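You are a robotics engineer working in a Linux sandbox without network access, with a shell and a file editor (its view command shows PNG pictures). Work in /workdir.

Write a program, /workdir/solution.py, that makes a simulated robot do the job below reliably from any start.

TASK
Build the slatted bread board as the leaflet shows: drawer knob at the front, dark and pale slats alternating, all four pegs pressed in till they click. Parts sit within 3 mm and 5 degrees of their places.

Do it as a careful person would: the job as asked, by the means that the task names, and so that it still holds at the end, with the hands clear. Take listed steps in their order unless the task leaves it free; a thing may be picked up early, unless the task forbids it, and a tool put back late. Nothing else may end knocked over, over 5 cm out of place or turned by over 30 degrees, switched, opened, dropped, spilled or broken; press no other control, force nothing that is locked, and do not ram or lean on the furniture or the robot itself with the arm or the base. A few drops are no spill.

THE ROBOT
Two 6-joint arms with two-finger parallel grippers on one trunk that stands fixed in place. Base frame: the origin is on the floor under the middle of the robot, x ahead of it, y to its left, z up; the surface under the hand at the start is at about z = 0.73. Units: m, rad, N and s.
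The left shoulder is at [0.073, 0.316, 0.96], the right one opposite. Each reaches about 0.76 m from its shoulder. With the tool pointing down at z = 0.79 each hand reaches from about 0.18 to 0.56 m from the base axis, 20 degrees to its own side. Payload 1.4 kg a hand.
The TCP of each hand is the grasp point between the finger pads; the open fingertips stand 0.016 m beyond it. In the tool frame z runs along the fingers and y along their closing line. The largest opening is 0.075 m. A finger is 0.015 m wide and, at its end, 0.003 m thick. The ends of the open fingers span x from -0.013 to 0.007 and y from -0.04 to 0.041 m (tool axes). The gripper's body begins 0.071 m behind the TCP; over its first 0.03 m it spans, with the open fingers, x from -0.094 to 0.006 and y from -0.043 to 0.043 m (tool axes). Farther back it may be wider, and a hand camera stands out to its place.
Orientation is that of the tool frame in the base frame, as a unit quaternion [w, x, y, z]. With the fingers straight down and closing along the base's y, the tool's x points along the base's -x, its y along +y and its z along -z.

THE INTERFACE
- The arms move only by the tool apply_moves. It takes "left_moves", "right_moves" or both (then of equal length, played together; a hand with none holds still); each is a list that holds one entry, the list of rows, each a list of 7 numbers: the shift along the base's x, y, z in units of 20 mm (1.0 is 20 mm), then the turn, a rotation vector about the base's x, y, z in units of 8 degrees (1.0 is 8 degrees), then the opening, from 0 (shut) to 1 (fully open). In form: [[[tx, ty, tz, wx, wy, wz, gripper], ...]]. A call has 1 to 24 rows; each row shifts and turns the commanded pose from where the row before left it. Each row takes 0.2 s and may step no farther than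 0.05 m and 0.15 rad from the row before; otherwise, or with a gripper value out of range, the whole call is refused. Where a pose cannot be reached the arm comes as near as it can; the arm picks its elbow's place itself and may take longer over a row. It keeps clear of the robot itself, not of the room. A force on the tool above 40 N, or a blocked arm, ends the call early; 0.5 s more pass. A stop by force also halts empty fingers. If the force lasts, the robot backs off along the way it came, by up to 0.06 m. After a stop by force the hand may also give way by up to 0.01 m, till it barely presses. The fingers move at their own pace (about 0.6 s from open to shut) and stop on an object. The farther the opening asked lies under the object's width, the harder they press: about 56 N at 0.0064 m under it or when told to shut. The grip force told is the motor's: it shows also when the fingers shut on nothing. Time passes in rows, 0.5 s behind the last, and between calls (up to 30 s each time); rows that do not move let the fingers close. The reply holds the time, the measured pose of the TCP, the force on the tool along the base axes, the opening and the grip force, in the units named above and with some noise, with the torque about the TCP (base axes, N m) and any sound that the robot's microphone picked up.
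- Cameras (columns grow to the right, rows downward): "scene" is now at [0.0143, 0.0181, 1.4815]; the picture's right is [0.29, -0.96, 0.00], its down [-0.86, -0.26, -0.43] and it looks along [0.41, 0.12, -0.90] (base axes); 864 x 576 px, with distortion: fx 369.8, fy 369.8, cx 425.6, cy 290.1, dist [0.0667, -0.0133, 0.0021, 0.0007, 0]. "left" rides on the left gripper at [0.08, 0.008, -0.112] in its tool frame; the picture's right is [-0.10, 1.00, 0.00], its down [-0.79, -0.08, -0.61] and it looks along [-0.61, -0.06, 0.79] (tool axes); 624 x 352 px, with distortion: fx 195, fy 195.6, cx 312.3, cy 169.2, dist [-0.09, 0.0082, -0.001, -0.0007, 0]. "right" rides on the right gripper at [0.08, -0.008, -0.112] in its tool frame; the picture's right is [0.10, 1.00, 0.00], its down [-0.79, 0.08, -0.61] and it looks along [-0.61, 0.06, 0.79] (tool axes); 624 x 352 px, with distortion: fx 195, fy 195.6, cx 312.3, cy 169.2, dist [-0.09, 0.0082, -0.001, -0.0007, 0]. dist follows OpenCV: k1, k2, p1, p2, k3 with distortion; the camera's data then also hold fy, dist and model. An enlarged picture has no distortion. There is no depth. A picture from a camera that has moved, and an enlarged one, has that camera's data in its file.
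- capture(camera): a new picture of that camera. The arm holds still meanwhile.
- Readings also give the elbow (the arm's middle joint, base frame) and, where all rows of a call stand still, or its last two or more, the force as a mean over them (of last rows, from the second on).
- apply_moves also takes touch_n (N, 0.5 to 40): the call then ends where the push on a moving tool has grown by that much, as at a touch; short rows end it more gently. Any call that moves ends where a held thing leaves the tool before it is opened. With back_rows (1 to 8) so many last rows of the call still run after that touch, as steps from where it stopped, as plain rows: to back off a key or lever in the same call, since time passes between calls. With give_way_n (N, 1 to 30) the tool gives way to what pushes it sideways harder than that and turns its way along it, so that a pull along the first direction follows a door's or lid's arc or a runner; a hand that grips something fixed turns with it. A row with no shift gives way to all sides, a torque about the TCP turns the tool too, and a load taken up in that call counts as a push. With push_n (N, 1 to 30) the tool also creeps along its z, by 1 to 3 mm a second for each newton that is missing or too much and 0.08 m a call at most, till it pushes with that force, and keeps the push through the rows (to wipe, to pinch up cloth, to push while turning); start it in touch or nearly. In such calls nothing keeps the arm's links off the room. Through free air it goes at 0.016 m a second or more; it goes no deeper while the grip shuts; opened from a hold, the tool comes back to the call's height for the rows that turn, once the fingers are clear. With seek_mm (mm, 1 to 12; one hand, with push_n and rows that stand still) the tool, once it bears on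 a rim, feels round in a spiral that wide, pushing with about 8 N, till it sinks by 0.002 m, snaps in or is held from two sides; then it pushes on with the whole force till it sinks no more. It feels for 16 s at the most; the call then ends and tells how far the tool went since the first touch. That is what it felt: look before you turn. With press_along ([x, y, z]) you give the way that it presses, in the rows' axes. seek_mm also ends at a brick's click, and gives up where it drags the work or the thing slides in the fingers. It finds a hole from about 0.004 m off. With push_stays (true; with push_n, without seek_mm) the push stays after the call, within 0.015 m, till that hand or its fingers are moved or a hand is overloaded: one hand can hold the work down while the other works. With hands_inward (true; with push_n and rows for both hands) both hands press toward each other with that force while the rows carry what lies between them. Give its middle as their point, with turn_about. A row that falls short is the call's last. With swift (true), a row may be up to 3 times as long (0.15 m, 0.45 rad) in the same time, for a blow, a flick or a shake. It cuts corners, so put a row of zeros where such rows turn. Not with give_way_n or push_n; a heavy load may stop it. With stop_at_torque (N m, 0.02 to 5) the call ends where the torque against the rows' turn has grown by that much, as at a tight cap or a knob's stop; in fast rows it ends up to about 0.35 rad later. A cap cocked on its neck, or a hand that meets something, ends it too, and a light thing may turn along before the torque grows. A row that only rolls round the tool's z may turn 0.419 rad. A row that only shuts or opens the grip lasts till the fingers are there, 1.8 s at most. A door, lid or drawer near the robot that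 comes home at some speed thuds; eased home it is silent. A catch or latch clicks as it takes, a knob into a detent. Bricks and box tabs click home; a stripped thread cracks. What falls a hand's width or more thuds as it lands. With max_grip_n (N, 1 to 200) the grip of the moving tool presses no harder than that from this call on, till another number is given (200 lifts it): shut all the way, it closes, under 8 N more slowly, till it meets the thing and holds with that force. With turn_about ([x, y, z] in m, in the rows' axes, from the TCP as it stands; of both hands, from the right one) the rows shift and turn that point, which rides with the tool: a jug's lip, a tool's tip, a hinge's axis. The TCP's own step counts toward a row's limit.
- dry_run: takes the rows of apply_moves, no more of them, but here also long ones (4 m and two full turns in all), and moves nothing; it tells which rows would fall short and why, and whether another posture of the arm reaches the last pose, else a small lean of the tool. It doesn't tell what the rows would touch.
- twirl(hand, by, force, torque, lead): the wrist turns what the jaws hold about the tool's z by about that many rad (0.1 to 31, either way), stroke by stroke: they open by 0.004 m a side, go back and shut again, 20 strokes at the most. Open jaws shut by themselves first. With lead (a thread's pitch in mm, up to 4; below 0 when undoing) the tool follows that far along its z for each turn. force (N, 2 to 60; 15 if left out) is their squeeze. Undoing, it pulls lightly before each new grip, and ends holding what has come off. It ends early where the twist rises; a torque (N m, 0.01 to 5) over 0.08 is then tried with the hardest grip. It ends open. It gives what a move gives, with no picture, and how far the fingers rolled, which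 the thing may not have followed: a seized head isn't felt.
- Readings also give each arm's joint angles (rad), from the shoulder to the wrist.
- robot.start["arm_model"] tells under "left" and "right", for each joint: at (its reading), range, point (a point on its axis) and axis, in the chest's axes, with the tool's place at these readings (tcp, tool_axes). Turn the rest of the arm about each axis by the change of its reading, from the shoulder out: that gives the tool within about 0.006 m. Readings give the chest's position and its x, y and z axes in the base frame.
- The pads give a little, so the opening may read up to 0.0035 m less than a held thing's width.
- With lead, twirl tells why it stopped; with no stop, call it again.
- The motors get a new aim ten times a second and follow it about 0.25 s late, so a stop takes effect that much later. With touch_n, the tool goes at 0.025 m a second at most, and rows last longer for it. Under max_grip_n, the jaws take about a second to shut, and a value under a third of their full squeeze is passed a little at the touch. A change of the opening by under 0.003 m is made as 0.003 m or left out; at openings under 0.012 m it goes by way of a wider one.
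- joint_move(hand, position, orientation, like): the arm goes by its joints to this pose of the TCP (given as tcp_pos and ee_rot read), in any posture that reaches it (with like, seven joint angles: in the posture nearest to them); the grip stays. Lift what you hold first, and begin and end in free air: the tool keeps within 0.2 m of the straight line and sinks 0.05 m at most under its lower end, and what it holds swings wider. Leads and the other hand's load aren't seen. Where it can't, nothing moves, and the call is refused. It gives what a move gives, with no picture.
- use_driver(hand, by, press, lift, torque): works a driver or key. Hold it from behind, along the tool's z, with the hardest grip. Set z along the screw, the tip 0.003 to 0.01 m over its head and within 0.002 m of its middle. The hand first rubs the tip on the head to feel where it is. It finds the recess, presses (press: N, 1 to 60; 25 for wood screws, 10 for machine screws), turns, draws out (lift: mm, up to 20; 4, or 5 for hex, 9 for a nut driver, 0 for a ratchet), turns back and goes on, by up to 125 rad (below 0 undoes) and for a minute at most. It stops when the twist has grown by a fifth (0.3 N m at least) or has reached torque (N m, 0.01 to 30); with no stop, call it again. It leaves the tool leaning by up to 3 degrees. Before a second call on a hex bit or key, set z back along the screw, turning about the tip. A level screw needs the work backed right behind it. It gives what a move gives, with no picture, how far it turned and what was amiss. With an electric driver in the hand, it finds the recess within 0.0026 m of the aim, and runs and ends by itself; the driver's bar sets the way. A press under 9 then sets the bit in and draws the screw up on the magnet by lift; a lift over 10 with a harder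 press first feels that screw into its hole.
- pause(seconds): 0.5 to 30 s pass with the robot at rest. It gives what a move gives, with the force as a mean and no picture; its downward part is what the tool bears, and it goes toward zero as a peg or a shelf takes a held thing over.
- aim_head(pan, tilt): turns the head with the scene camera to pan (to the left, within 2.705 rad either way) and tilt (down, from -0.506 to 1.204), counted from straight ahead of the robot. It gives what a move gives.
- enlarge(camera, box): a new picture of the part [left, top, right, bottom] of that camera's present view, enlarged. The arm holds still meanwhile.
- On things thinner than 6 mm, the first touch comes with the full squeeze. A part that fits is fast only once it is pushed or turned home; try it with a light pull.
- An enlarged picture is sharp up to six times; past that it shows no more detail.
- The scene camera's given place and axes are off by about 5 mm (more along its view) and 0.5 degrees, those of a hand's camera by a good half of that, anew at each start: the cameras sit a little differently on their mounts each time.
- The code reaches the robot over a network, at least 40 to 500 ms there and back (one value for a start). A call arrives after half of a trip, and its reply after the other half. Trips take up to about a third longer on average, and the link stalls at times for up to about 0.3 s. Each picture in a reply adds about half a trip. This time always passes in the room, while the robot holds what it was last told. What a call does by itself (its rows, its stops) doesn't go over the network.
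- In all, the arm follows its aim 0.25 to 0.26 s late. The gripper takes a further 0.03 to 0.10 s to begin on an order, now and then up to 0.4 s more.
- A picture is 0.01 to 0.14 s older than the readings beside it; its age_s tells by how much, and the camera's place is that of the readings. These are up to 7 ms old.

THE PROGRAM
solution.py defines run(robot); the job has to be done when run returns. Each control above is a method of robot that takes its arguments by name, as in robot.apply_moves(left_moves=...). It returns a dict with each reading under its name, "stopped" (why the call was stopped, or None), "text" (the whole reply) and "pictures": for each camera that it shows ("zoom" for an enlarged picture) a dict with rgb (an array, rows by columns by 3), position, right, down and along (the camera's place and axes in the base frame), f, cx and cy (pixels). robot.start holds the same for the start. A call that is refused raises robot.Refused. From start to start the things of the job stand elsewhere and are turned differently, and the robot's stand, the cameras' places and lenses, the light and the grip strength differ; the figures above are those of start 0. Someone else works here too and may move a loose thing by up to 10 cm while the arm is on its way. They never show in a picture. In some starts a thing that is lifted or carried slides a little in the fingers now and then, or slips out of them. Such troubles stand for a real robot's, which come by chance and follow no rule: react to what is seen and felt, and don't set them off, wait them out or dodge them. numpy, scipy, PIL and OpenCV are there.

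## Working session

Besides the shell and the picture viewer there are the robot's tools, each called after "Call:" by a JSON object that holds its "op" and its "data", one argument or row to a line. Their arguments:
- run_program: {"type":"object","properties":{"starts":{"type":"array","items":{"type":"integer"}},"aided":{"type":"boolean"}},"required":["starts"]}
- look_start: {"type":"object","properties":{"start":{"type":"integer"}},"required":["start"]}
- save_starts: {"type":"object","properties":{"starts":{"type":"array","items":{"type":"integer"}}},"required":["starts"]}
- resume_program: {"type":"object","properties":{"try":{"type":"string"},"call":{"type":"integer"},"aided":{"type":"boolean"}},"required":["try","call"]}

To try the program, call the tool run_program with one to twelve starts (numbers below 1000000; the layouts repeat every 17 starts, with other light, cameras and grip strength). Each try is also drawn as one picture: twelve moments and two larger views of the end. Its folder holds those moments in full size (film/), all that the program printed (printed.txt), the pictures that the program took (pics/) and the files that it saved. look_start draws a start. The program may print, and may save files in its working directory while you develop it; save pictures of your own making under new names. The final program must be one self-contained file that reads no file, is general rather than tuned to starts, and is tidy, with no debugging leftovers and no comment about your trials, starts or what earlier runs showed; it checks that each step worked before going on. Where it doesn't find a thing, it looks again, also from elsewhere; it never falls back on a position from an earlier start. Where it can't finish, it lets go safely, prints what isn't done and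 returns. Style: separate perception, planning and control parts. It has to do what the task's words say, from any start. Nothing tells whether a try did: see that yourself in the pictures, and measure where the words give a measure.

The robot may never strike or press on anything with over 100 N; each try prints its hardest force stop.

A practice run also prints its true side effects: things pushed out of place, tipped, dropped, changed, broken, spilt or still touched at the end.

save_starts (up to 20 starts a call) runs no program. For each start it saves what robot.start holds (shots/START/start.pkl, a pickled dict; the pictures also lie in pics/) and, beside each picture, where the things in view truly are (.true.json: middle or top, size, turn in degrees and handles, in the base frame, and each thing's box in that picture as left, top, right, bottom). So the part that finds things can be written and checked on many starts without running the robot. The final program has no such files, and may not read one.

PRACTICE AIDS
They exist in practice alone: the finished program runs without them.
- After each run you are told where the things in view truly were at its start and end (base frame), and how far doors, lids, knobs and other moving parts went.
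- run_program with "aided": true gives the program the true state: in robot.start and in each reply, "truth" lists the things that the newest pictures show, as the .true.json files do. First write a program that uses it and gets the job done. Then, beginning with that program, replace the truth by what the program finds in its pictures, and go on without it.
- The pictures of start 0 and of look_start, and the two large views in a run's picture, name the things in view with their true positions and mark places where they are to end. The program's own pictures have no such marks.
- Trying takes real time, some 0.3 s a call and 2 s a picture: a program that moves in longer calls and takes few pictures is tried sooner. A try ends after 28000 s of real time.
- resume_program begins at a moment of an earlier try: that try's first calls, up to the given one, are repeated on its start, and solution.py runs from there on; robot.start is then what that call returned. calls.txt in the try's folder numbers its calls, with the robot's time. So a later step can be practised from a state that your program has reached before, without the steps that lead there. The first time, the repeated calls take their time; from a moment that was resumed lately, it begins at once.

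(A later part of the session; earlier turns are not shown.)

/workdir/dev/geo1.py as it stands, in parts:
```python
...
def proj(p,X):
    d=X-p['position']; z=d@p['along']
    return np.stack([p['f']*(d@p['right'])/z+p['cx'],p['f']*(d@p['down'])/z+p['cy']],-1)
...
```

View /workdir/tmp/a.png

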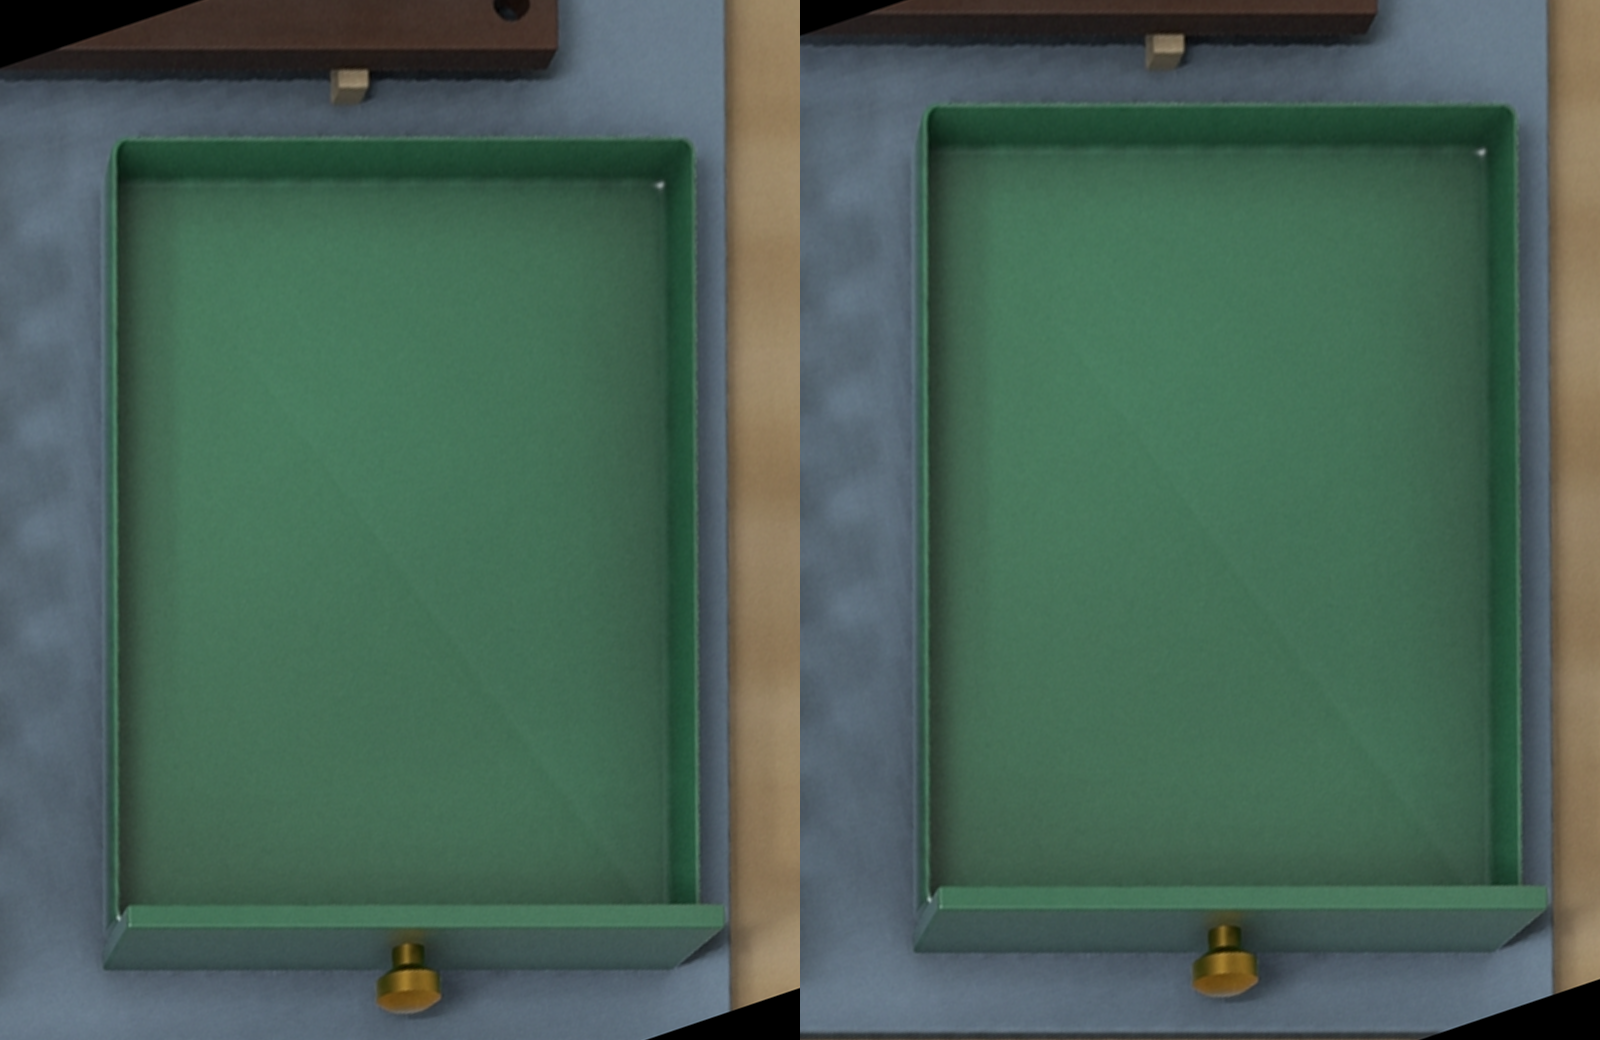

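View /workdir/tmp/b.png

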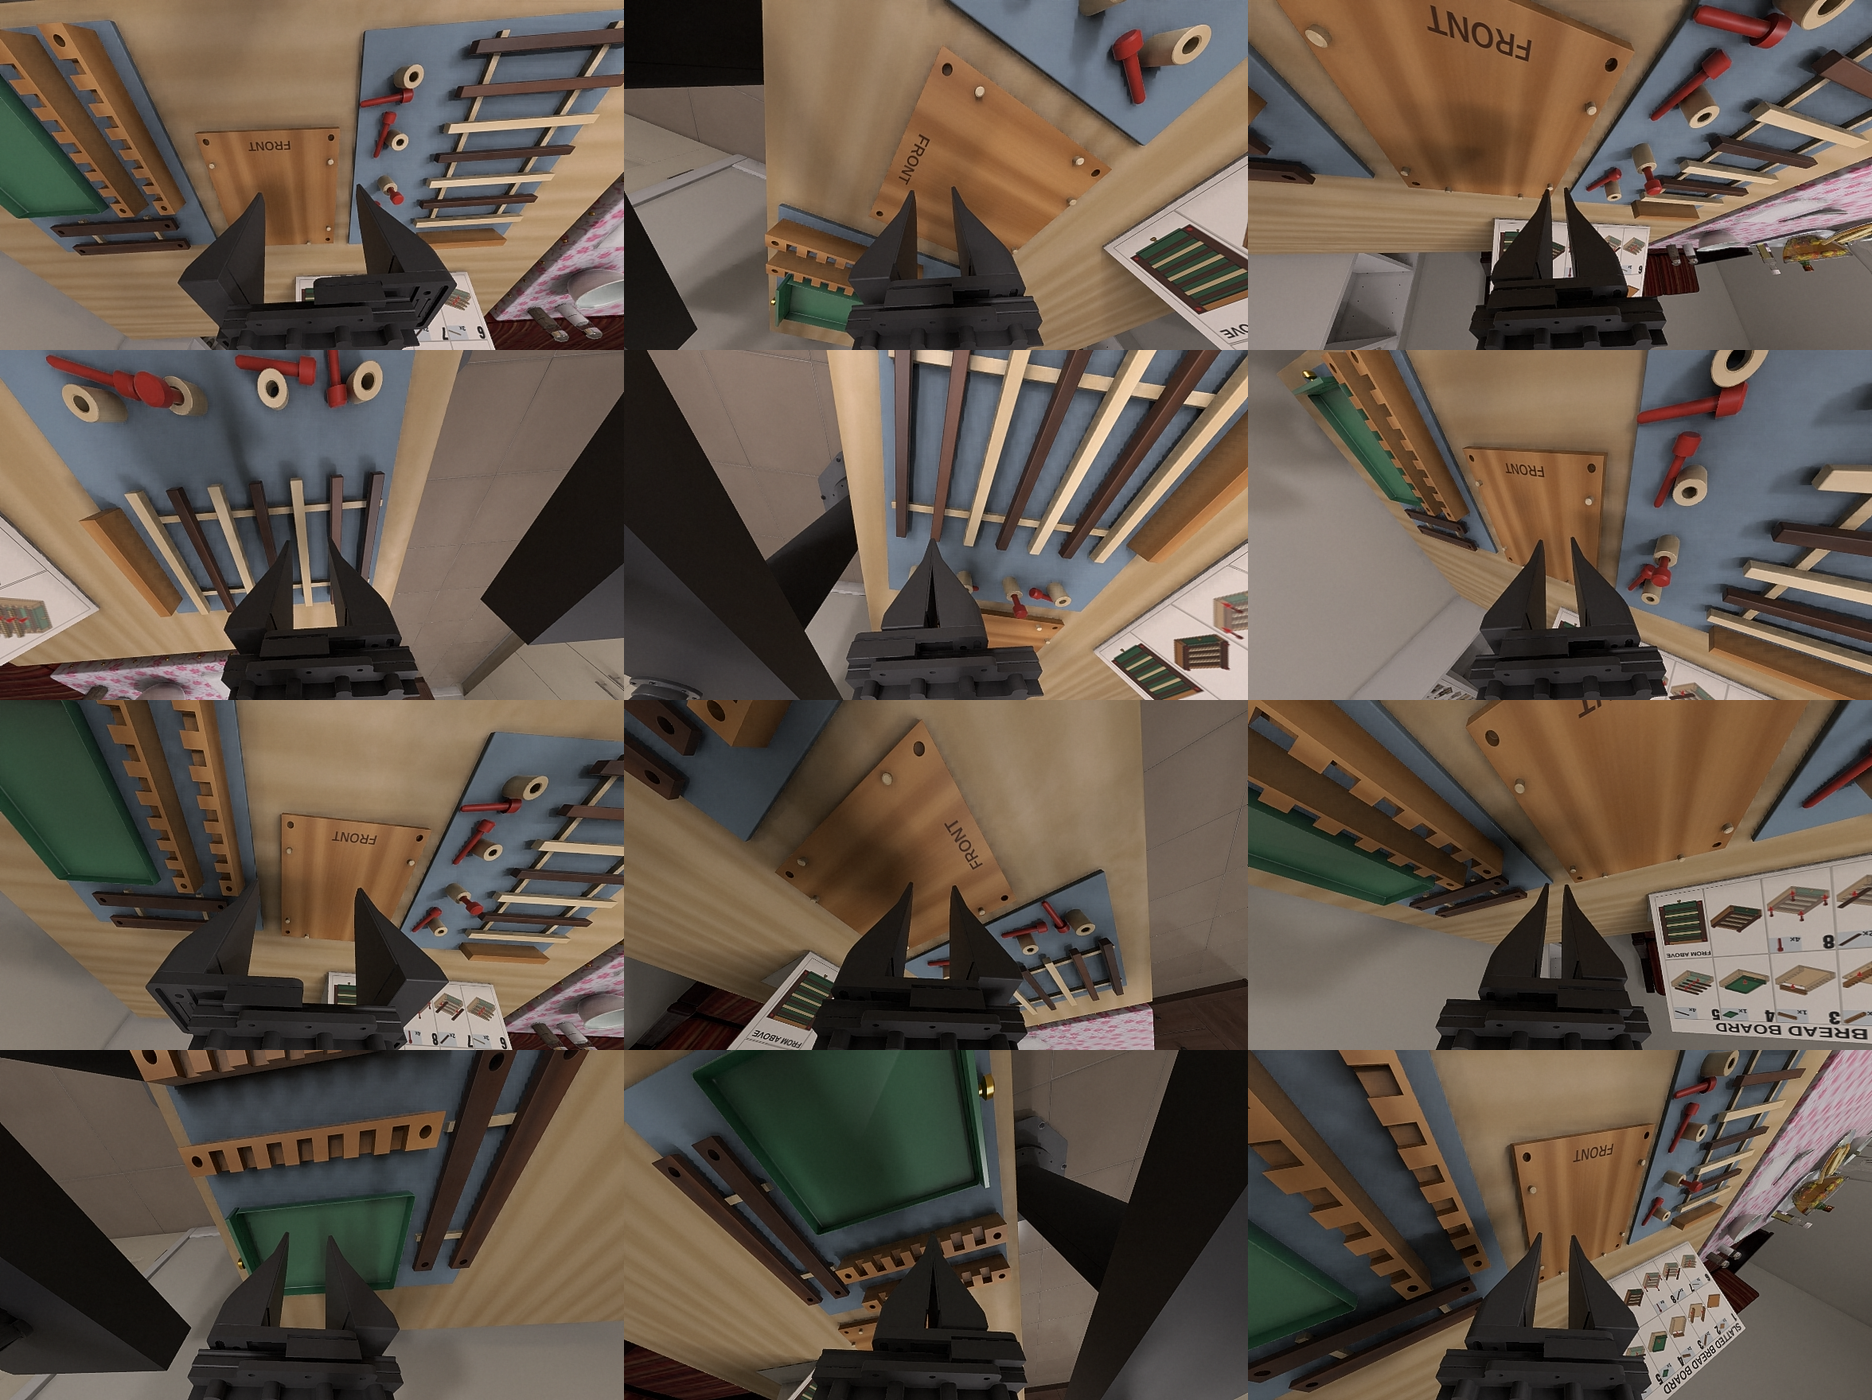

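```bash
mkdir -p /workdir/src; cd /workdir/src; cat > 00_head.py <<'E'
"""Builds the slatted bread board with two arms.

Perception fits edge models of the kit to enlarged pictures, planning picks
reachable and collision-free grasps, control moves the soft arms in closed
loop, and the job at the end ties them together step by step.
"""
import itertools

import cv2
import numpy as np
from scipy.ndimage import gaussian_filter1d
from scipy.spatial import ConvexHull

MM = 1e-3
DEG = np.pi / 180
TABLE_Z = 0.73
UP = np.array([0.0, 0.0, 1.0])


# ---------------------------------------------------------------------------
# Geometry
# ---------------------------------------------------------------------------

def rotation(vector):
    return cv2.Rodrigues(np.array(vector, float))[0]


def rotvec(R):
    return cv2.Rodrigues(np.ascontiguousarray(R[:3, :3]))[0].ravel()


def unit(v):
    v = np.asarray(v, float)
    return v / np.maximum(np.linalg.norm(v, axis=-1, keepdims=True), 1e-12)


def pose(position=(0, 0, 0), R=None):
    T = np.eye(4)
    T[:3, 3] = position
    if R is not None:
        T[:3, :3] = R[:3, :3]
    return T


def flat_pose(x, y, z, yaw=0.0):
    return pose((x, y, z), rotation((0, 0, yaw)))


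def turn(x=0.0, y=0.0, z=0.0):
    return pose(R=rotation((x, y, z)))


def inverse(T):
    return pose(-T[:3, :3].T @ T[:3, 3], T[:3, :3].T)


def carry(T, points):
    return np.asarray(points, float) @ T[:3, :3].T + T[:3, 3]


def nudge(six):
    return pose(six[:3], rotation(six[3:]))


def offset(A, B):
    """Shift and turn that lead from pose A to pose B, in A's axes."""
    D = inverse(A) @ B
    return np.r_[D[:3, 3], rotvec(D)]


def shifted(T, shift):
    return pose(shift) @ T


def yaw_of(T):
    return np.arctan2(T[1, 0] - T[0, 1], T[0, 0] + T[1, 1])


def angle_between(a, b):
    return np.arccos(np.clip(unit(a) @ unit(b), -1, 1))


def aligning(a, b):
    """The smallest rotation that takes direction a to direction b."""
    axis = np.cross(a, b)
    if np.linalg.norm(axis) < 1e-9:
        axis = np.cross(a, (0.6, 0.8, 0.1))
    return rotation(unit(axis) * angle_between(a, b))


def from_quaternion(q):
    w, v = q[0], np.array(q[1:], float)
    return rotation(unit(v) * 2 * np.arctan2(np.linalg.norm(v), w))


def spread(shift, angle):
    """Standard deviations of a pose: mm and degrees, one or three of each."""
    return np.r_[np.broadcast_to(shift, 3) * MM, np.broadcast_to(angle, 3) * DEG]


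E
cat > 10_shapes.py <<'E'
# ---------------------------------------------------------------------------
# Shapes of the kit and of the gripper (mm; z up from the underside)
# ---------------------------------------------------------------------------

COLOURS = {
    "table": (185, 160, 115), "wood": (180, 122, 70), "mat": (108, 130, 158),
    "green": (66, 122, 85), "dark": (78, 52, 46), "pale": (218, 202, 165),
    "red": (172, 42, 38), "hole": (45, 28, 18), "brass": (160, 120, 35),
    "robot": (48, 48, 52), "paper": (215, 213, 210),
}


class Shape:
    """A union of convex solids, with the lines and circles that outline it."""

    def __init__(self):
        self.solids, self.lines, self.rings, self.tubes = [], [], [], []
        self.corners = np.zeros((0, 3))

    def hull(self, points, colour):
        points = np.array(points, float) * MM
        planes = np.unique(ConvexHull(points).equations.round(7), axis=0)
        self.solids.append((planes, np.array(COLOURS[colour], float),
                            points.min(0), points.max(0)))
        self.corners = np.vstack([self.corners, points])
        return self

    def box(self, xs, ys, zs, colour, outline=True):
        corners = np.array(list(itertools.product(xs, ys, zs)), float)
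        if outline:
            self.lines += [(a * MM, b * MM) for a, b in itertools.combinations(corners, 2)
                           if (a != b).sum() == 1]
        return self.hull(corners, colour)

    def rod(self, foot, top, radius, colour, bevel=0.0, outline=True):
        foot, top = np.array(foot, float), np.array(top, float)
        axis = unit(top - foot)
        across = aligning(UP, axis)[:, :2]
        angles = np.arange(16) * np.pi / 8
        circle = np.c_[np.cos(angles), np.sin(angles)] @ across.T * 1.01
        levels = [(foot, radius), (top - axis * bevel, radius), (top, radius - bevel)]
        if outline:
            self.rings += [(c * MM, across, r * MM) for c, r in levels[:2]]
            self.tubes.append((foot * MM, (top - axis * bevel) * MM, radius * MM))
        return self.hull(np.vstack([c + circle * r for c, r in levels]), colour)

    def hole(self, x, y, z, radius):
        self.rings.append((np.array([x, y, z]) * MM, np.eye(3)[:, :2], radius * MM))
        return self.rod((x, y, z - 1), (x, y, z + 0.02), radius, "hole", outline=False)

    @property
    def bounds(self):
        return self.corners.min(0), self.corners.max(0)


BASE_TOP, RAIL_HEIGHT, KEEPER_HEIGHT, MAT_HEIGHT = 12, 34, 9, 8
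RAIL_X, HOLE_Y, BACK_Y = 88, 98, 102
NOTCH_PITCH, NOTCH_WIDTH, NOTCH_DEPTH, NOTCH_END = 26, 12.8, 12, -6.5
PEG_SHAFT, PEG_LENGTH = 50, 62


def base_shape():
    shape = Shape().box((-100, 100), (-110, 110), (0, BASE_TOP), "wood")
    for sx, sy in itertools.product((-1, 1), repeat=2):
        shape.hole(sx * RAIL_X, sy * HOLE_Y, BASE_TOP, 4.5)
    dowels = list(itertools.product((-RAIL_X, RAIL_X), (-65, 65))) + [(-50, BACK_Y), (50, BACK_Y)]
    for x, y in dowels:
        shape.rod((x, y, BASE_TOP), (x, y, BASE_TOP + 10), 4, "pale", bevel=1)
    return shape


def rail_shape():
    """The notches open toward +x."""
    floor = RAIL_HEIGHT - NOTCH_DEPTH
    shape = Shape().box((-12, 12), (-110, 110), (0, floor), "wood")
    shape.box((-12, NOTCH_END), (-110, 110), (floor, RAIL_HEIGHT), "wood")
    walls = [k * NOTCH_PITCH + s * NOTCH_WIDTH / 2 for k in range(-3, 4) for s in (-1, 1)]
    for ys in np.reshape([-110] + walls + [110], (-1, 2)):
        shape.box((NOTCH_END, 12), ys, (floor, RAIL_HEIGHT), "wood")
    return shape.hole(0, -HOLE_Y, RAIL_HEIGHT, 4.5).hole(0, HOLE_Y, RAIL_HEIGHT, 4.5)


def drawer_shape():
    """The origin is that of the drawer's place on the base; the knob points to -y."""
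    shape = Shape().box((-74.5, 74.5), (-115, -110), (0, 34), "green")
    shape.box((-74, 74), (-110, 92), (0, 1.5), "green")
    shape.box((-74, -72.8), (-110, 92), (1.5, 21), "green")
    shape.box((72.8, 74), (-110, 92), (1.5, 21), "green")
    shape.box((-72.8, 72.8), (90.8, 92), (1.5, 21), "green")
    shape.rod((0, -115, 17), (0, -124, 17), 4, "brass", outline=False)
    return shape.rod((0, -124, 17), (0, -131, 17), 8, "brass", bevel=1)


def keeper_shape():
    shape = Shape().box((-12, 12), (-110, 110), (0, KEEPER_HEIGHT), "dark")
    return shape.hole(0, -HOLE_Y, KEEPER_HEIGHT, 4.5).hole(0, HOLE_Y, KEEPER_HEIGHT, 4.5)


def peg_shape():
    """The origin is at the tip."""
    shape = Shape().rod((0, 0, PEG_SHAFT), (0, 0, 0), 4, "red", bevel=1.5)
    return shape.rod((0, 0, PEG_SHAFT), (0, 0, PEG_LENGTH), 8, "red", bevel=1.5)


def slat_shape(colour):
    return Shape().box((-6, 6), (-94, 94), (0, 12), colour)


SHAPES = {
    "base": base_shape(),
    "rail": rail_shape(),
    "back": Shape().box((-8, 8), (-75.5, 75.5), (0, RAIL_HEIGHT), "wood"),
    "drawer": drawer_shape(),
    "dark": slat_shape("dark"),
    "pale": slat_shape("pale"),
    "keeper": keeper_shape(),
    "peg": peg_shape(),
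    "holder": Shape().rod((0, 0, 0), (0, 0, 30), 10, "pale").hole(0, 0, 30, 4.5),
}


E
cat > 20_fit.py <<'E'
# ---------------------------------------------------------------------------
# Perception: fitting edge models to pictures
# ---------------------------------------------------------------------------

class Frame:
    """A pose that rides on a parent frame, or on the room if it has none."""

    def __init__(self, local, parent=None):
        self.local, self.parent = local.copy(), parent

    @property
    def T(self):
        return self.local if self.parent is None else self.parent.T @ self.local

    def put(self, T):
        self.local = T.copy() if self.parent is None else inverse(self.parent.T) @ T

    def ride_on(self, parent):
        T = self.T
        self.parent = parent
        self.put(T)

    def chain(self):
        return [self] + (self.parent.chain() if self.parent else [])


class Body(Frame):
    """A thing with a shape. Only the edges of a trusted body count in a fit."""

    def __init__(self, kind, local, parent=None, shape=None, trusted=True):
        super().__init__(local, parent)
        self.kind, self.trusted = kind, trusted
        self.shape = shape or SHAPES[kind]

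    @property
    def corners(self):
        return carry(self.T, self.shape.corners)

    @property
    def centre(self):
        return carry(self.T, np.mean(self.shape.bounds, 0))


def camera_pose(picture):
    u, _, vt = np.linalg.svd(np.c_[picture["right"], picture["down"], picture["along"]])
    return pose(picture["position"], u @ vt)


class View:
    """An undistorted picture and the frame of the camera that took it."""

    def __init__(self, picture, frame):
        self.frame, self.rgb = frame, picture["rgb"]
        self.image = cv2.GaussianBlur(self.rgb.astype(np.float32), (0, 0), 0.7)
        self.f = float(picture["f"])
        self.middle = np.array([picture["cx"], picture["cy"]], float)
        self.size = np.array(self.rgb.shape[1::-1])

    def project(self, points):
        local = carry(inverse(self.frame.T), points)
        depth = local[..., 2]
        return local[..., :2] / np.maximum(depth, 1e-3)[..., None] * self.f + self.middle, depth

    def shows(self, points, margin=3):
        uv, depth = self.project(points)
        return (depth > 0.02) & ((uv > margin) & (uv < self.size - 1 - margin)).all(-1)

    def rays(self, uv):
        """Directions through pixels, scaled to unit depth."""
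        return np.c_[(uv - self.middle) / self.f, np.ones(len(uv))] @ self.frame.T[:3, :3].T

    def sample(self, uv):
        uv = uv.astype(np.float32)
        return cv2.remap(self.image, uv[..., 0], uv[..., 1], cv2.INTER_LINEAR,
                         borderMode=cv2.BORDER_REPLICATE)


def cast(origin, rays, bodies):
    """Depth, shaded colour and body number (-1: table) that each ray meets first."""
    depth = np.where(rays[:, 2] < -1e-3, (TABLE_Z - origin[2]) / np.minimum(rays[:, 2], -1e-3), 9.0)
    colour = np.tile(np.array(COLOURS["table"], float), (len(rays), 1))
    owner = np.full(len(rays), -1)
    for number, body in enumerate(bodies):
        T = body.T
        start, local = (origin - T[:3, 3]) @ T[:3, :3], rays @ T[:3, :3]
        reciprocal = 1 / np.where(np.abs(local) < 1e-9, 1e-9, local)

        def through(low, high, among):
            a, b = (low - start) * reciprocal[among], (high - start) * reciprocal[among]
            enter, leave = np.minimum(a, b).max(1), np.maximum(a, b).min(1)
            return among[(enter <= leave) & (leave > 0) & (enter < depth[among])]

        near = through(*body.shape.bounds, np.arange(len(rays)))
        for planes, albedo, low, high in body.shape.solids if len(near) else ():
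            some = through(low, high, near)
            if not len(some):
                continue
            slope = local[some] @ planes[:, :3].T
            slope[np.abs(slope) < 1e-9] = 1e-9
            t = -(planes[:, :3] @ start + planes[:, 3]) / slope
            entries = np.where(slope < 0, t, -np.inf)
            enter, leave = entries.max(1), np.where(slope > 0, t, np.inf).min(1)
            hit = (enter <= leave) & (enter > 0) & (enter < depth[some])
            rise = planes[entries.argmax(1)[hit], :3] @ T[2, :3]
            some = some[hit]
            depth[some], owner[some] = enter[hit], number
            colour[some] = albedo * (0.62 + 0.38 * rise)[:, None]
    return depth, colour, owner


def outline_points(view, body, gap):
    """Points about gap pixels apart on all edges of a body, with tangents, in its frame."""
    shape, to_camera = body.shape, inverse(view.frame.T) @ body.T
    eye = inverse(to_camera)[:3, 3]
    lines = list(shape.lines)
    for foot, top, radius in shape.tubes:
        axis = unit(top - foot)
        toward = (eye - foot) - axis * ((eye - foot) @ axis)
        sine = radius / max(np.linalg.norm(toward), 1e-6)
        for side in (-1, 1) if sine < 0.9 else ():
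            out = unit(toward) * sine + side * np.sqrt(1 - sine ** 2) * np.cross(axis, unit(toward))
            lines.append((foot + out * radius, top + out * radius))
    points, tangents = [], []
    if lines:
        ends = np.array(lines)
        seen = carry(to_camera, ends)
        scale = view.f / np.maximum(seen[..., 2].mean(1), 0.08)
        along = ends[:, 1] - ends[:, 0]
        counts = np.clip(np.linalg.norm(along, axis=1) * scale / gap, 1, 60).astype(int)
        line = np.repeat(np.arange(len(lines)), counts)
        part = (np.concatenate([np.arange(n) for n in counts]) + 0.5) / counts[line]
        points.append(ends[line, 0] + part[:, None] * along[line])
        tangents.append(unit(along)[line])
    for centre, across, radius in shape.rings:
        size = radius * view.f / max(carry(to_camera, centre)[2], 0.05)
        if size > 2.5:
            count = int(np.clip(9 * size / gap, 8, 28))
            a = np.arange(count) * 2 * np.pi / count
            points.append(centre + radius * np.c_[np.cos(a), np.sin(a)] @ across.T)
            tangents.append(np.c_[-np.sin(a), np.cos(a)] @ across.T)
    if not points:
        return np.zeros((0, 3)), np.zeros((0, 3))
    return np.vstack(points), np.vstack(tangents)


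CONTRAST = np.array([[0.33, 0.34, 0.33], [1.1, 0.0, -1.1], [-0.8, 1.6, -0.8]])


class Edges:
    """The model edges that a view should show, and how strong an edge the
    picture has at each distance up to reach pixels from them."""

    def __init__(self, view, bodies, measured, reach, gap):
        self.view, self.reach, self.bodies = view, reach, bodies
        local, world, ahead, owner = [], [], [], []
        for body in measured:
            points, tangents = outline_points(view, body, gap)
            local.append(points)
            world.append(carry(body.T, points))
            ahead.append(carry(body.T, points + 1e-4 * tangents))
            owner.append(np.full(len(points), bodies.index(body)))
        local, world, ahead, owner = (np.concatenate(x) for x in (local, world, ahead, owner))
        uv, depth = view.project(world)
        along = view.project(ahead)[0] - uv
        steep = np.linalg.norm(along, axis=1) < 0.25e-4 * view.f / np.maximum(depth, 1e-3)
        keep = view.shows(world) & ~steep
        local, owner, uv, depth = local[keep], owner[keep], uv[keep], depth[keep]
        normal = unit(along[keep]) @ np.array([[0.0, 1.0], [-1.0, 0.0]])

        sides = np.vstack([uv + k * normal for k in (-2.2, -0.5, 0.5, 2.2)])
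        met, colour, met_owner = cast(view.frame.T[:3, 3], view.rays(sides), bodies)
        met, met_owner = met.reshape(4, -1), met_owner.reshape(4, -1)
        shade = np.log(colour + 12).reshape(4, -1, 3) @ CONTRAST.T
        step, wide_step = shade[2] - shade[1], shade[3] - shade[0]
        slack = 0.7 * MM + 3 * depth / view.f
        on_it = ((met_owner[1:3] == owner) & (np.abs(met[1:3] - depth) < 3 * slack)).any(0)
        hiding = np.array([b.kind == "robot" for b in bodies] + [False])[met_owner].any(0)
        keep = (on_it & (met[1:3].min(0) > depth - 3 * slack) & ~hiding
                & (np.linalg.norm(step, axis=1) > 0.1)
                & (np.linalg.norm(wide_step - step, axis=1) < 0.6 * np.linalg.norm(step, axis=1)))
        self.local, self.owner, self.uv = local[keep], owner[keep], uv[keep]
        self.normal, self.depth = normal[keep], depth[keep]
        self.noise = np.hypot(0.5, 0.2 * MM * view.f / self.depth)
        self.strength = self._profiles(step[keep])

    def _profiles(self, step):
        if not len(step):
            return np.zeros((0, 2 * self.reach + 1))
        distances = np.arange(-self.reach - 3, self.reach + 4)
        rgb = self.view.sample(self.uv[:, None] + distances[:, None] * self.normal[:, None])
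        change = np.gradient(rgb, axis=1) / (gaussian_filter1d(rgb, 4, axis=1) + 12) @ CONTRAST.T
        wanted = unit(step * (0.7, 1, 1))
        agreeing = np.einsum("ntc,nc->nt", change, wanted)
        purity = agreeing / (np.linalg.norm(change, axis=2) + 1e-6)
        size = np.minimum(np.linalg.norm(step, axis=1), 0.8)[:, None]
        strength = np.maximum(agreeing, 0) * np.clip(purity / 0.6, 0, 1) / (0.2 * size)
        return strength[:, 3:-3]

    def peaks(self, count=4):
        """Distances and weights of the strongest edges across each model point."""
        s = self.strength
        before, here, after = s[:, :-2], s[:, 1:-1], s[:, 2:]
        height = np.where((here > before) & (here >= after) & (here > 0.15), here, 0)
        best = np.argsort(-height, axis=1)[:, :count]
        before, here, after, height = (np.take_along_axis(x, best, 1)
                                       for x in (before, here, after, height))
        fine = 0.5 * (after - before) / np.maximum(2 * here - before - after, 1e-6)
        return best + 1 - self.reach + np.clip(fine, -0.5, 0.5), np.tanh(1.5 * height)

    def linearise(self, frames):
        """How far the points have moved across their edges, and the derivative by the frames."""
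        poses = np.array([b.T for b in self.bodies])[self.owner]
        world = np.einsum("nij,nj->ni", poses[:, :3, :3], self.local) + poses[:, :3, 3]
        uv, depth = self.view.project(world)
        moved = ((uv - self.uv) * self.normal).sum(1)
        slope = np.c_[self.normal * self.view.f, -((uv - self.view.middle) * self.normal).sum(1)]
        slope = (slope / np.maximum(depth, 0.02)[:, None]) @ self.view.frame.T[:3, :3].T
        jacobian = np.zeros((len(world), 6 * len(frames)))
        for k, frame in enumerate(frames):
            sign = np.array([frame in b.chain() for b in self.bodies], float)[self.owner]
            sign -= frame in self.view.frame.chain()
            some = np.flatnonzero(sign)
            T, pull = frame.T, slope[some] * sign[some, None]
            jacobian[some, 6 * k:6 * k + 3] = pull @ T[:3, :3]
            jacobian[some, 6 * k + 3:6 * k + 6] = np.cross(world[some] - T[:3, 3], pull) @ T[:3, :3]
        return moved, jacobian


class Fit:
    """Moves the free frames till the bodies' edges lie on those of the pictures.

    free maps each frame to the spread of its present pose, which is its prior.
    """

    def __init__(self, views, bodies, free, measured=None):
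        self.views, self.bodies, self.frames = views, list(bodies), list(free)
        self.measured = list(measured or [b for b in bodies if b.trusted])
        self.priors = [f.local.copy() for f in self.frames]
        self.sigma = np.concatenate([free[f] for f in self.frames] or [[]])
        self.covariance = np.diag(self.sigma ** 2)
        self.edges = []

    def measure(self, reach, gap):
        """reach is the search distance in metres at the depth of the measured bodies."""
        self.edges = []
        for view in self.views:
            depths = [view.project(b.centre)[1] for b in self.measured if view.shows(b.corners).any()]
            pixels = reach * view.f / max(np.median(depths or [1.0]), 0.1)
            self.edges.append(Edges(view, self.bodies, self.measured,
                                    int(np.clip(pixels, 5, 70)), gap))

    def apply(self, change):
        for frame, six in zip(self.frames, change.reshape(-1, 6)):
            frame.local = frame.local @ nudge(six)

    def strayed(self):
        return np.concatenate([offset(p, f.local) for p, f in zip(self.priors, self.frames)])

    def undo(self):
        for frame, prior in zip(self.frames, self.priors):
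            frame.local = prior.copy()

    def search(self, reach, tries=1500):
        """Tries poses drawn from the priors, narrowing down on the best."""
        self.measure(reach, 16)
        random = np.random.default_rng(0)
        jacobians = [e.linearise(self.frames)[1].astype(np.float32) for e in self.edges]
        start = self.strayed()
        draws = random.normal(size=(tries, len(self.sigma))) * self.sigma - start
        draws[0] = 0
        for blur in (0.12, 0.07, 0.04, 0.02):
            score = -0.5 * (((draws + start) / self.sigma) ** 2).sum(1)
            for e, jacobian in zip(self.edges, jacobians):
                width = max(blur * e.reach, 1.0)
                soft = gaussian_filter1d(np.tanh(1.5 * e.strength), width, axis=1, mode="constant")
                soft = np.pad(np.tanh(soft * (0.6 + 0.8 * width)), ((0, 0), (1, 1)))
                at = np.rint(jacobian @ draws.T.astype(np.float32)).astype(int) + e.reach + 1
                score += np.take_along_axis(soft, np.clip(at, 0, 2 * e.reach + 2), 1).sum(0)
            best = draws[np.argsort(-score)[:tries // 40]]
            parents = best[random.integers(len(best), size=(3, tries))]
            draws = (parents[0] + 0.5 * (parents[1] - parents[2])
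                     + random.normal(size=draws.shape) * self.sigma * blur)
            draws[:len(best)] = best
        self.apply(best[0])
        return self

    def refine(self, *reaches):
        for reach in reaches:
            self.measure(reach, 7 if reach < 2 * MM else 12)
            peaks = [e.peaks() for e in self.edges]
            for narrowing in (0.6, 0.45, 0.3, 0.2, 0.12, 0.08):
                normal = np.diag(self.sigma ** -2.0)
                pull = -self.strayed() / self.sigma ** 2
                for e, (distance, weight) in zip(self.edges, peaks):
                    moved, jacobian = e.linearise(self.frames)
                    width = np.maximum(narrowing * e.reach, 1.6 * e.noise)[:, None]
                    miss = distance - moved[:, None]
                    like = weight * np.exp(-0.5 * (miss / width) ** 2)
                    total = like.sum(1)
                    miss = (like * miss).sum(1) / np.maximum(total, 1e-9)
                    weighted = jacobian.T * (total / (total + 0.25) / (2.5 * e.noise) ** 2)
                    normal += weighted @ jacobian
                    pull += weighted @ miss
                self.covariance = np.linalg.inv(normal)
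                self.apply(self.covariance @ pull)
        return self

    def support(self, bodies=None):
        """The share of the bodies' visible edge points that the pictures bear out, and their count."""
        wanted = np.array([bodies is None or b in bodies for b in self.bodies])
        good = count = 0
        for e in self.edges:
            distance, weight = e.peaks()
            miss = np.abs(distance - e.linearise([])[0][:, None])
            found = ((miss < 2.2 * e.noise[:, None]) & (weight > 0.3)).any(1)
            good += found[wanted[e.owner]].sum()
            count += wanted[e.owner].sum()
        return good / max(count, 1), int(count)

    def doubt(self, frame):
        k = 6 * self.frames.index(frame)
        return np.sqrt(np.diag(self.covariance)[k:k + 6])


E
cat > ../dev/lib.py <<'E'
import glob,os,pickle,json,time,sys
os.environ.setdefault('OMP_NUM_THREADS','1'); os.environ.setdefault('OPENBLAS_NUM_THREADS','1')
for _f in sorted(glob.glob('/workdir/src/*.py')): exec(compile(open(_f).read(),_f,'exec'))
np.set_printoptions(precision=2,suppress=True,linewidth=170)
def draw(fit,k=0,sc=2):
    e=fit.edges[k]; im=cv2.resize(e.view.rgb[:,:,::-1],None,fx=sc,fy=sc,interpolation=cv2.INTER_CUBIC)
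    d,w=e.peaks(); mv=e.linearise([])[0]
    ok=((np.abs(d-mv[:,None])<2.2*e.noise[:,None])&(w>0.3)).any(1)
    for uv,o in zip(e.uv+mv[:,None]*e.normal,ok):
        cv2.circle(im,tuple(np.round(((uv+0.5)*sc-0.5)*8).astype(int)),10,(0,255,0) if o else (255,0,255),-1,cv2.LINE_AA,3)
    return im
def grid(ims,nc):
    h=max(i.shape[0] for i in ims); w=max(i.shape[1] for i in ims)
    ims=[np.pad(i,((0,h-i.shape[0]),(0,w-i.shape[1]),(0,0))) for i in ims]
    while len(ims)%nc: ims.append(np.zeros_like(ims[0]))
    return np.vstack([np.hstack(ims[i:i+nc]) for i in range(0,len(ims),nc)])
KIND={'bread board base':'base','notched rail':'rail','back rail':'back','crumb drawer':'drawer','dark slat':'dark','pale slat':'pale','keeper strip':'keeper','locking peg':'peg'}
def truth_bodies(truth):
    out=[]
    for t in truth:
        k=KIND[t['name']]
        if t['tilt']>1: continue
        a=t['yaw']*DEG+(np.pi/2 if k in('back','dark','pale') else 0)
        T=flat_pose(t['centre'][0],t['centre'][1],t['foot_top_z'][0],a)
        if k=='drawer': T=T@pose((0,0.0195,0))
        out.append(Body(k,T))
    return out
def six(v): return np.r_[v[:3]*1e3,v[3:]/DEG]
E
cat > ../dev/t1.py <<'E'
from lib import *
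L=pickle.load(open('/workdir/runs/005_start13/log.pkl','rb'))
bodies=truth_bodies(L[0][1]['truth'])
tiles=[r['pictures']['zoom'] for t,r in L if t=='tile']
cam=Frame(camera_pose(tiles[0]))
views=[View(p,cam) for p in tiles]
mats=[Body('mat',flat_pose(0.5,0.28,0.73,0),shape=Shape().box((-160,160),(-160,160),(0,8),'mat'),trusted=False),Body('mat',flat_pose(0.48,-0.32,0.73,0.07),shape=Shape().box((-170,170),(-160,160),(0,8),'mat'),trusted=False)]
t=time.time()
f=Fit(views,bodies+mats,{cam:spread(5,0.5)}).search(15*MM).refine(4*MM); print(time.time()-t,f.support(),six(f.strayed()))
free={cam:spread(5,0.5)}; free.update({b:spread((2,2,0.05),(0.02,0.02,2)) for b in bodies})
f=Fit(views,bodies+mats,free).refine(4*MM,2*MM,1.5*MM); print(time.time()-t,f.support())
for b,s in zip(f.frames,f.strayed().reshape(-1,6)): print(getattr(b,'kind','cam'),six(s),f.support([b]),six(f.doubt(b)))
cv2.imwrite('/workdir/tmp/a.png',grid([draw(f,0,2)[100:,200:1500],draw(f,2,2)[100:,200:1500]],1))
E
cd ../dev; python3 t1.py
```

```text
0.326446533203125 (np.float64(0.8179487179487179), 2340) [-1.16 -3.14  1.73 -0.54  0.08  0.29]
0.7645635604858398 (np.float64(0.8813559322033898), 3894)
cam [-0.77 -3.88 -1.64 -0.25  0.07 -0.03] (np.float64(0.0), 0) [1.16 1.09 0.54 0.06 0.06 0.08]
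base [ 0.2   0.5   0.02 -0.   -0.    0.28] (np.float64(0.7836990595611285), 638) [0.51 0.54 0.05 0.02 0.02 0.1 ]
rail [ 0.75  0.21  0.   -0.   -0.   -0.13] (np.float64(1.0), 546) [0.56 0.69 0.05 0.02 0.02 0.11]
rail [ 0.7   0.58  0.   -0.   -0.   -0.11] (np.float64(1.0), 483) [0.56 0.76 0.05 0.02 0.02 0.11]
back [-0.15  0.71 -0.   -0.   -0.    0.31] (np.float64(0.990990990990991), 111) [0.67 0.64 0.05 0.02 0.02 0.21]
drawer [ 1.36 -1.   -0.    0.    0.01 -0.1 ] (np.float64(0.6345291479820628), 446) [0.58 0.94 0.05 0.02 0.02 0.12]
dark [ 0.21  0.51 -0.   -0.   -0.    0.3 ] (np.float64(0.9305555555555556), 144) [0.64 0.66 0.05 0.02 0.02 0.14]
pale [-0.09 -0.1  -0.   -0.   -0.    0.25] (np.float64(0.9461538461538461), 130) [0.64 0.63 0.05 0.02 0.02 0.16]
dark [ 0.22  0.39 -0.   -0.   -0.    0.3 ] (np.float64(0.95), 140) [0.64 0.63 0.05 0.02 0.02 0.14]
pale [ 0.06  0.02 -0.   -0.   -0.    0.32] (np.float64(0.9558823529411765), 136) [0.64 0.63 0.05 0.02 0.02 0.15]
dark [ 0.11  0.33 -0.   -0.   -0.    0.31] (np.float64(0.9850746268656716), 134) [0.64 0.62 0.05 0.02 0.02 0.15]
pale [-0.44  0.57 -0.   -0.    0.    0.29] (np.float64(0.9516129032258065), 124) [0.65 0.67 0.05 0.02 0.02 0.17]
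dark [-0.1   0.87 -0.   -0.   -0.    0.29] (np.float64(0.9606299212598425), 127) [0.65 0.66 0.05 0.02 0.02 0.17]
keeper [-0.17 -0.56 -0.    0.    0.   -0.27] (np.float64(0.9565217391304348), 276) [0.84 0.57 0.05 0.02 0.02 0.12]
keeper [-0.42 -0.1  -0.    0.    0.   -0.25] (np.float64(0.8955223880597015), 268) [0.85 0.59 0.05 0.02 0.02 0.13]
peg [-0.4  -0.02 -0.    0.    0.    0.  ] (np.float64(0.5833333333333334), 96) [0.56 0.56 0.05 0.02 0.02 2.  ]
peg [ 0.09 -0.11 -0.    0.    0.    0.  ] (np.float64(0.6105263157894737), 95) [0.54 0.57 0.05 0.02 0.02 2.  ]
```

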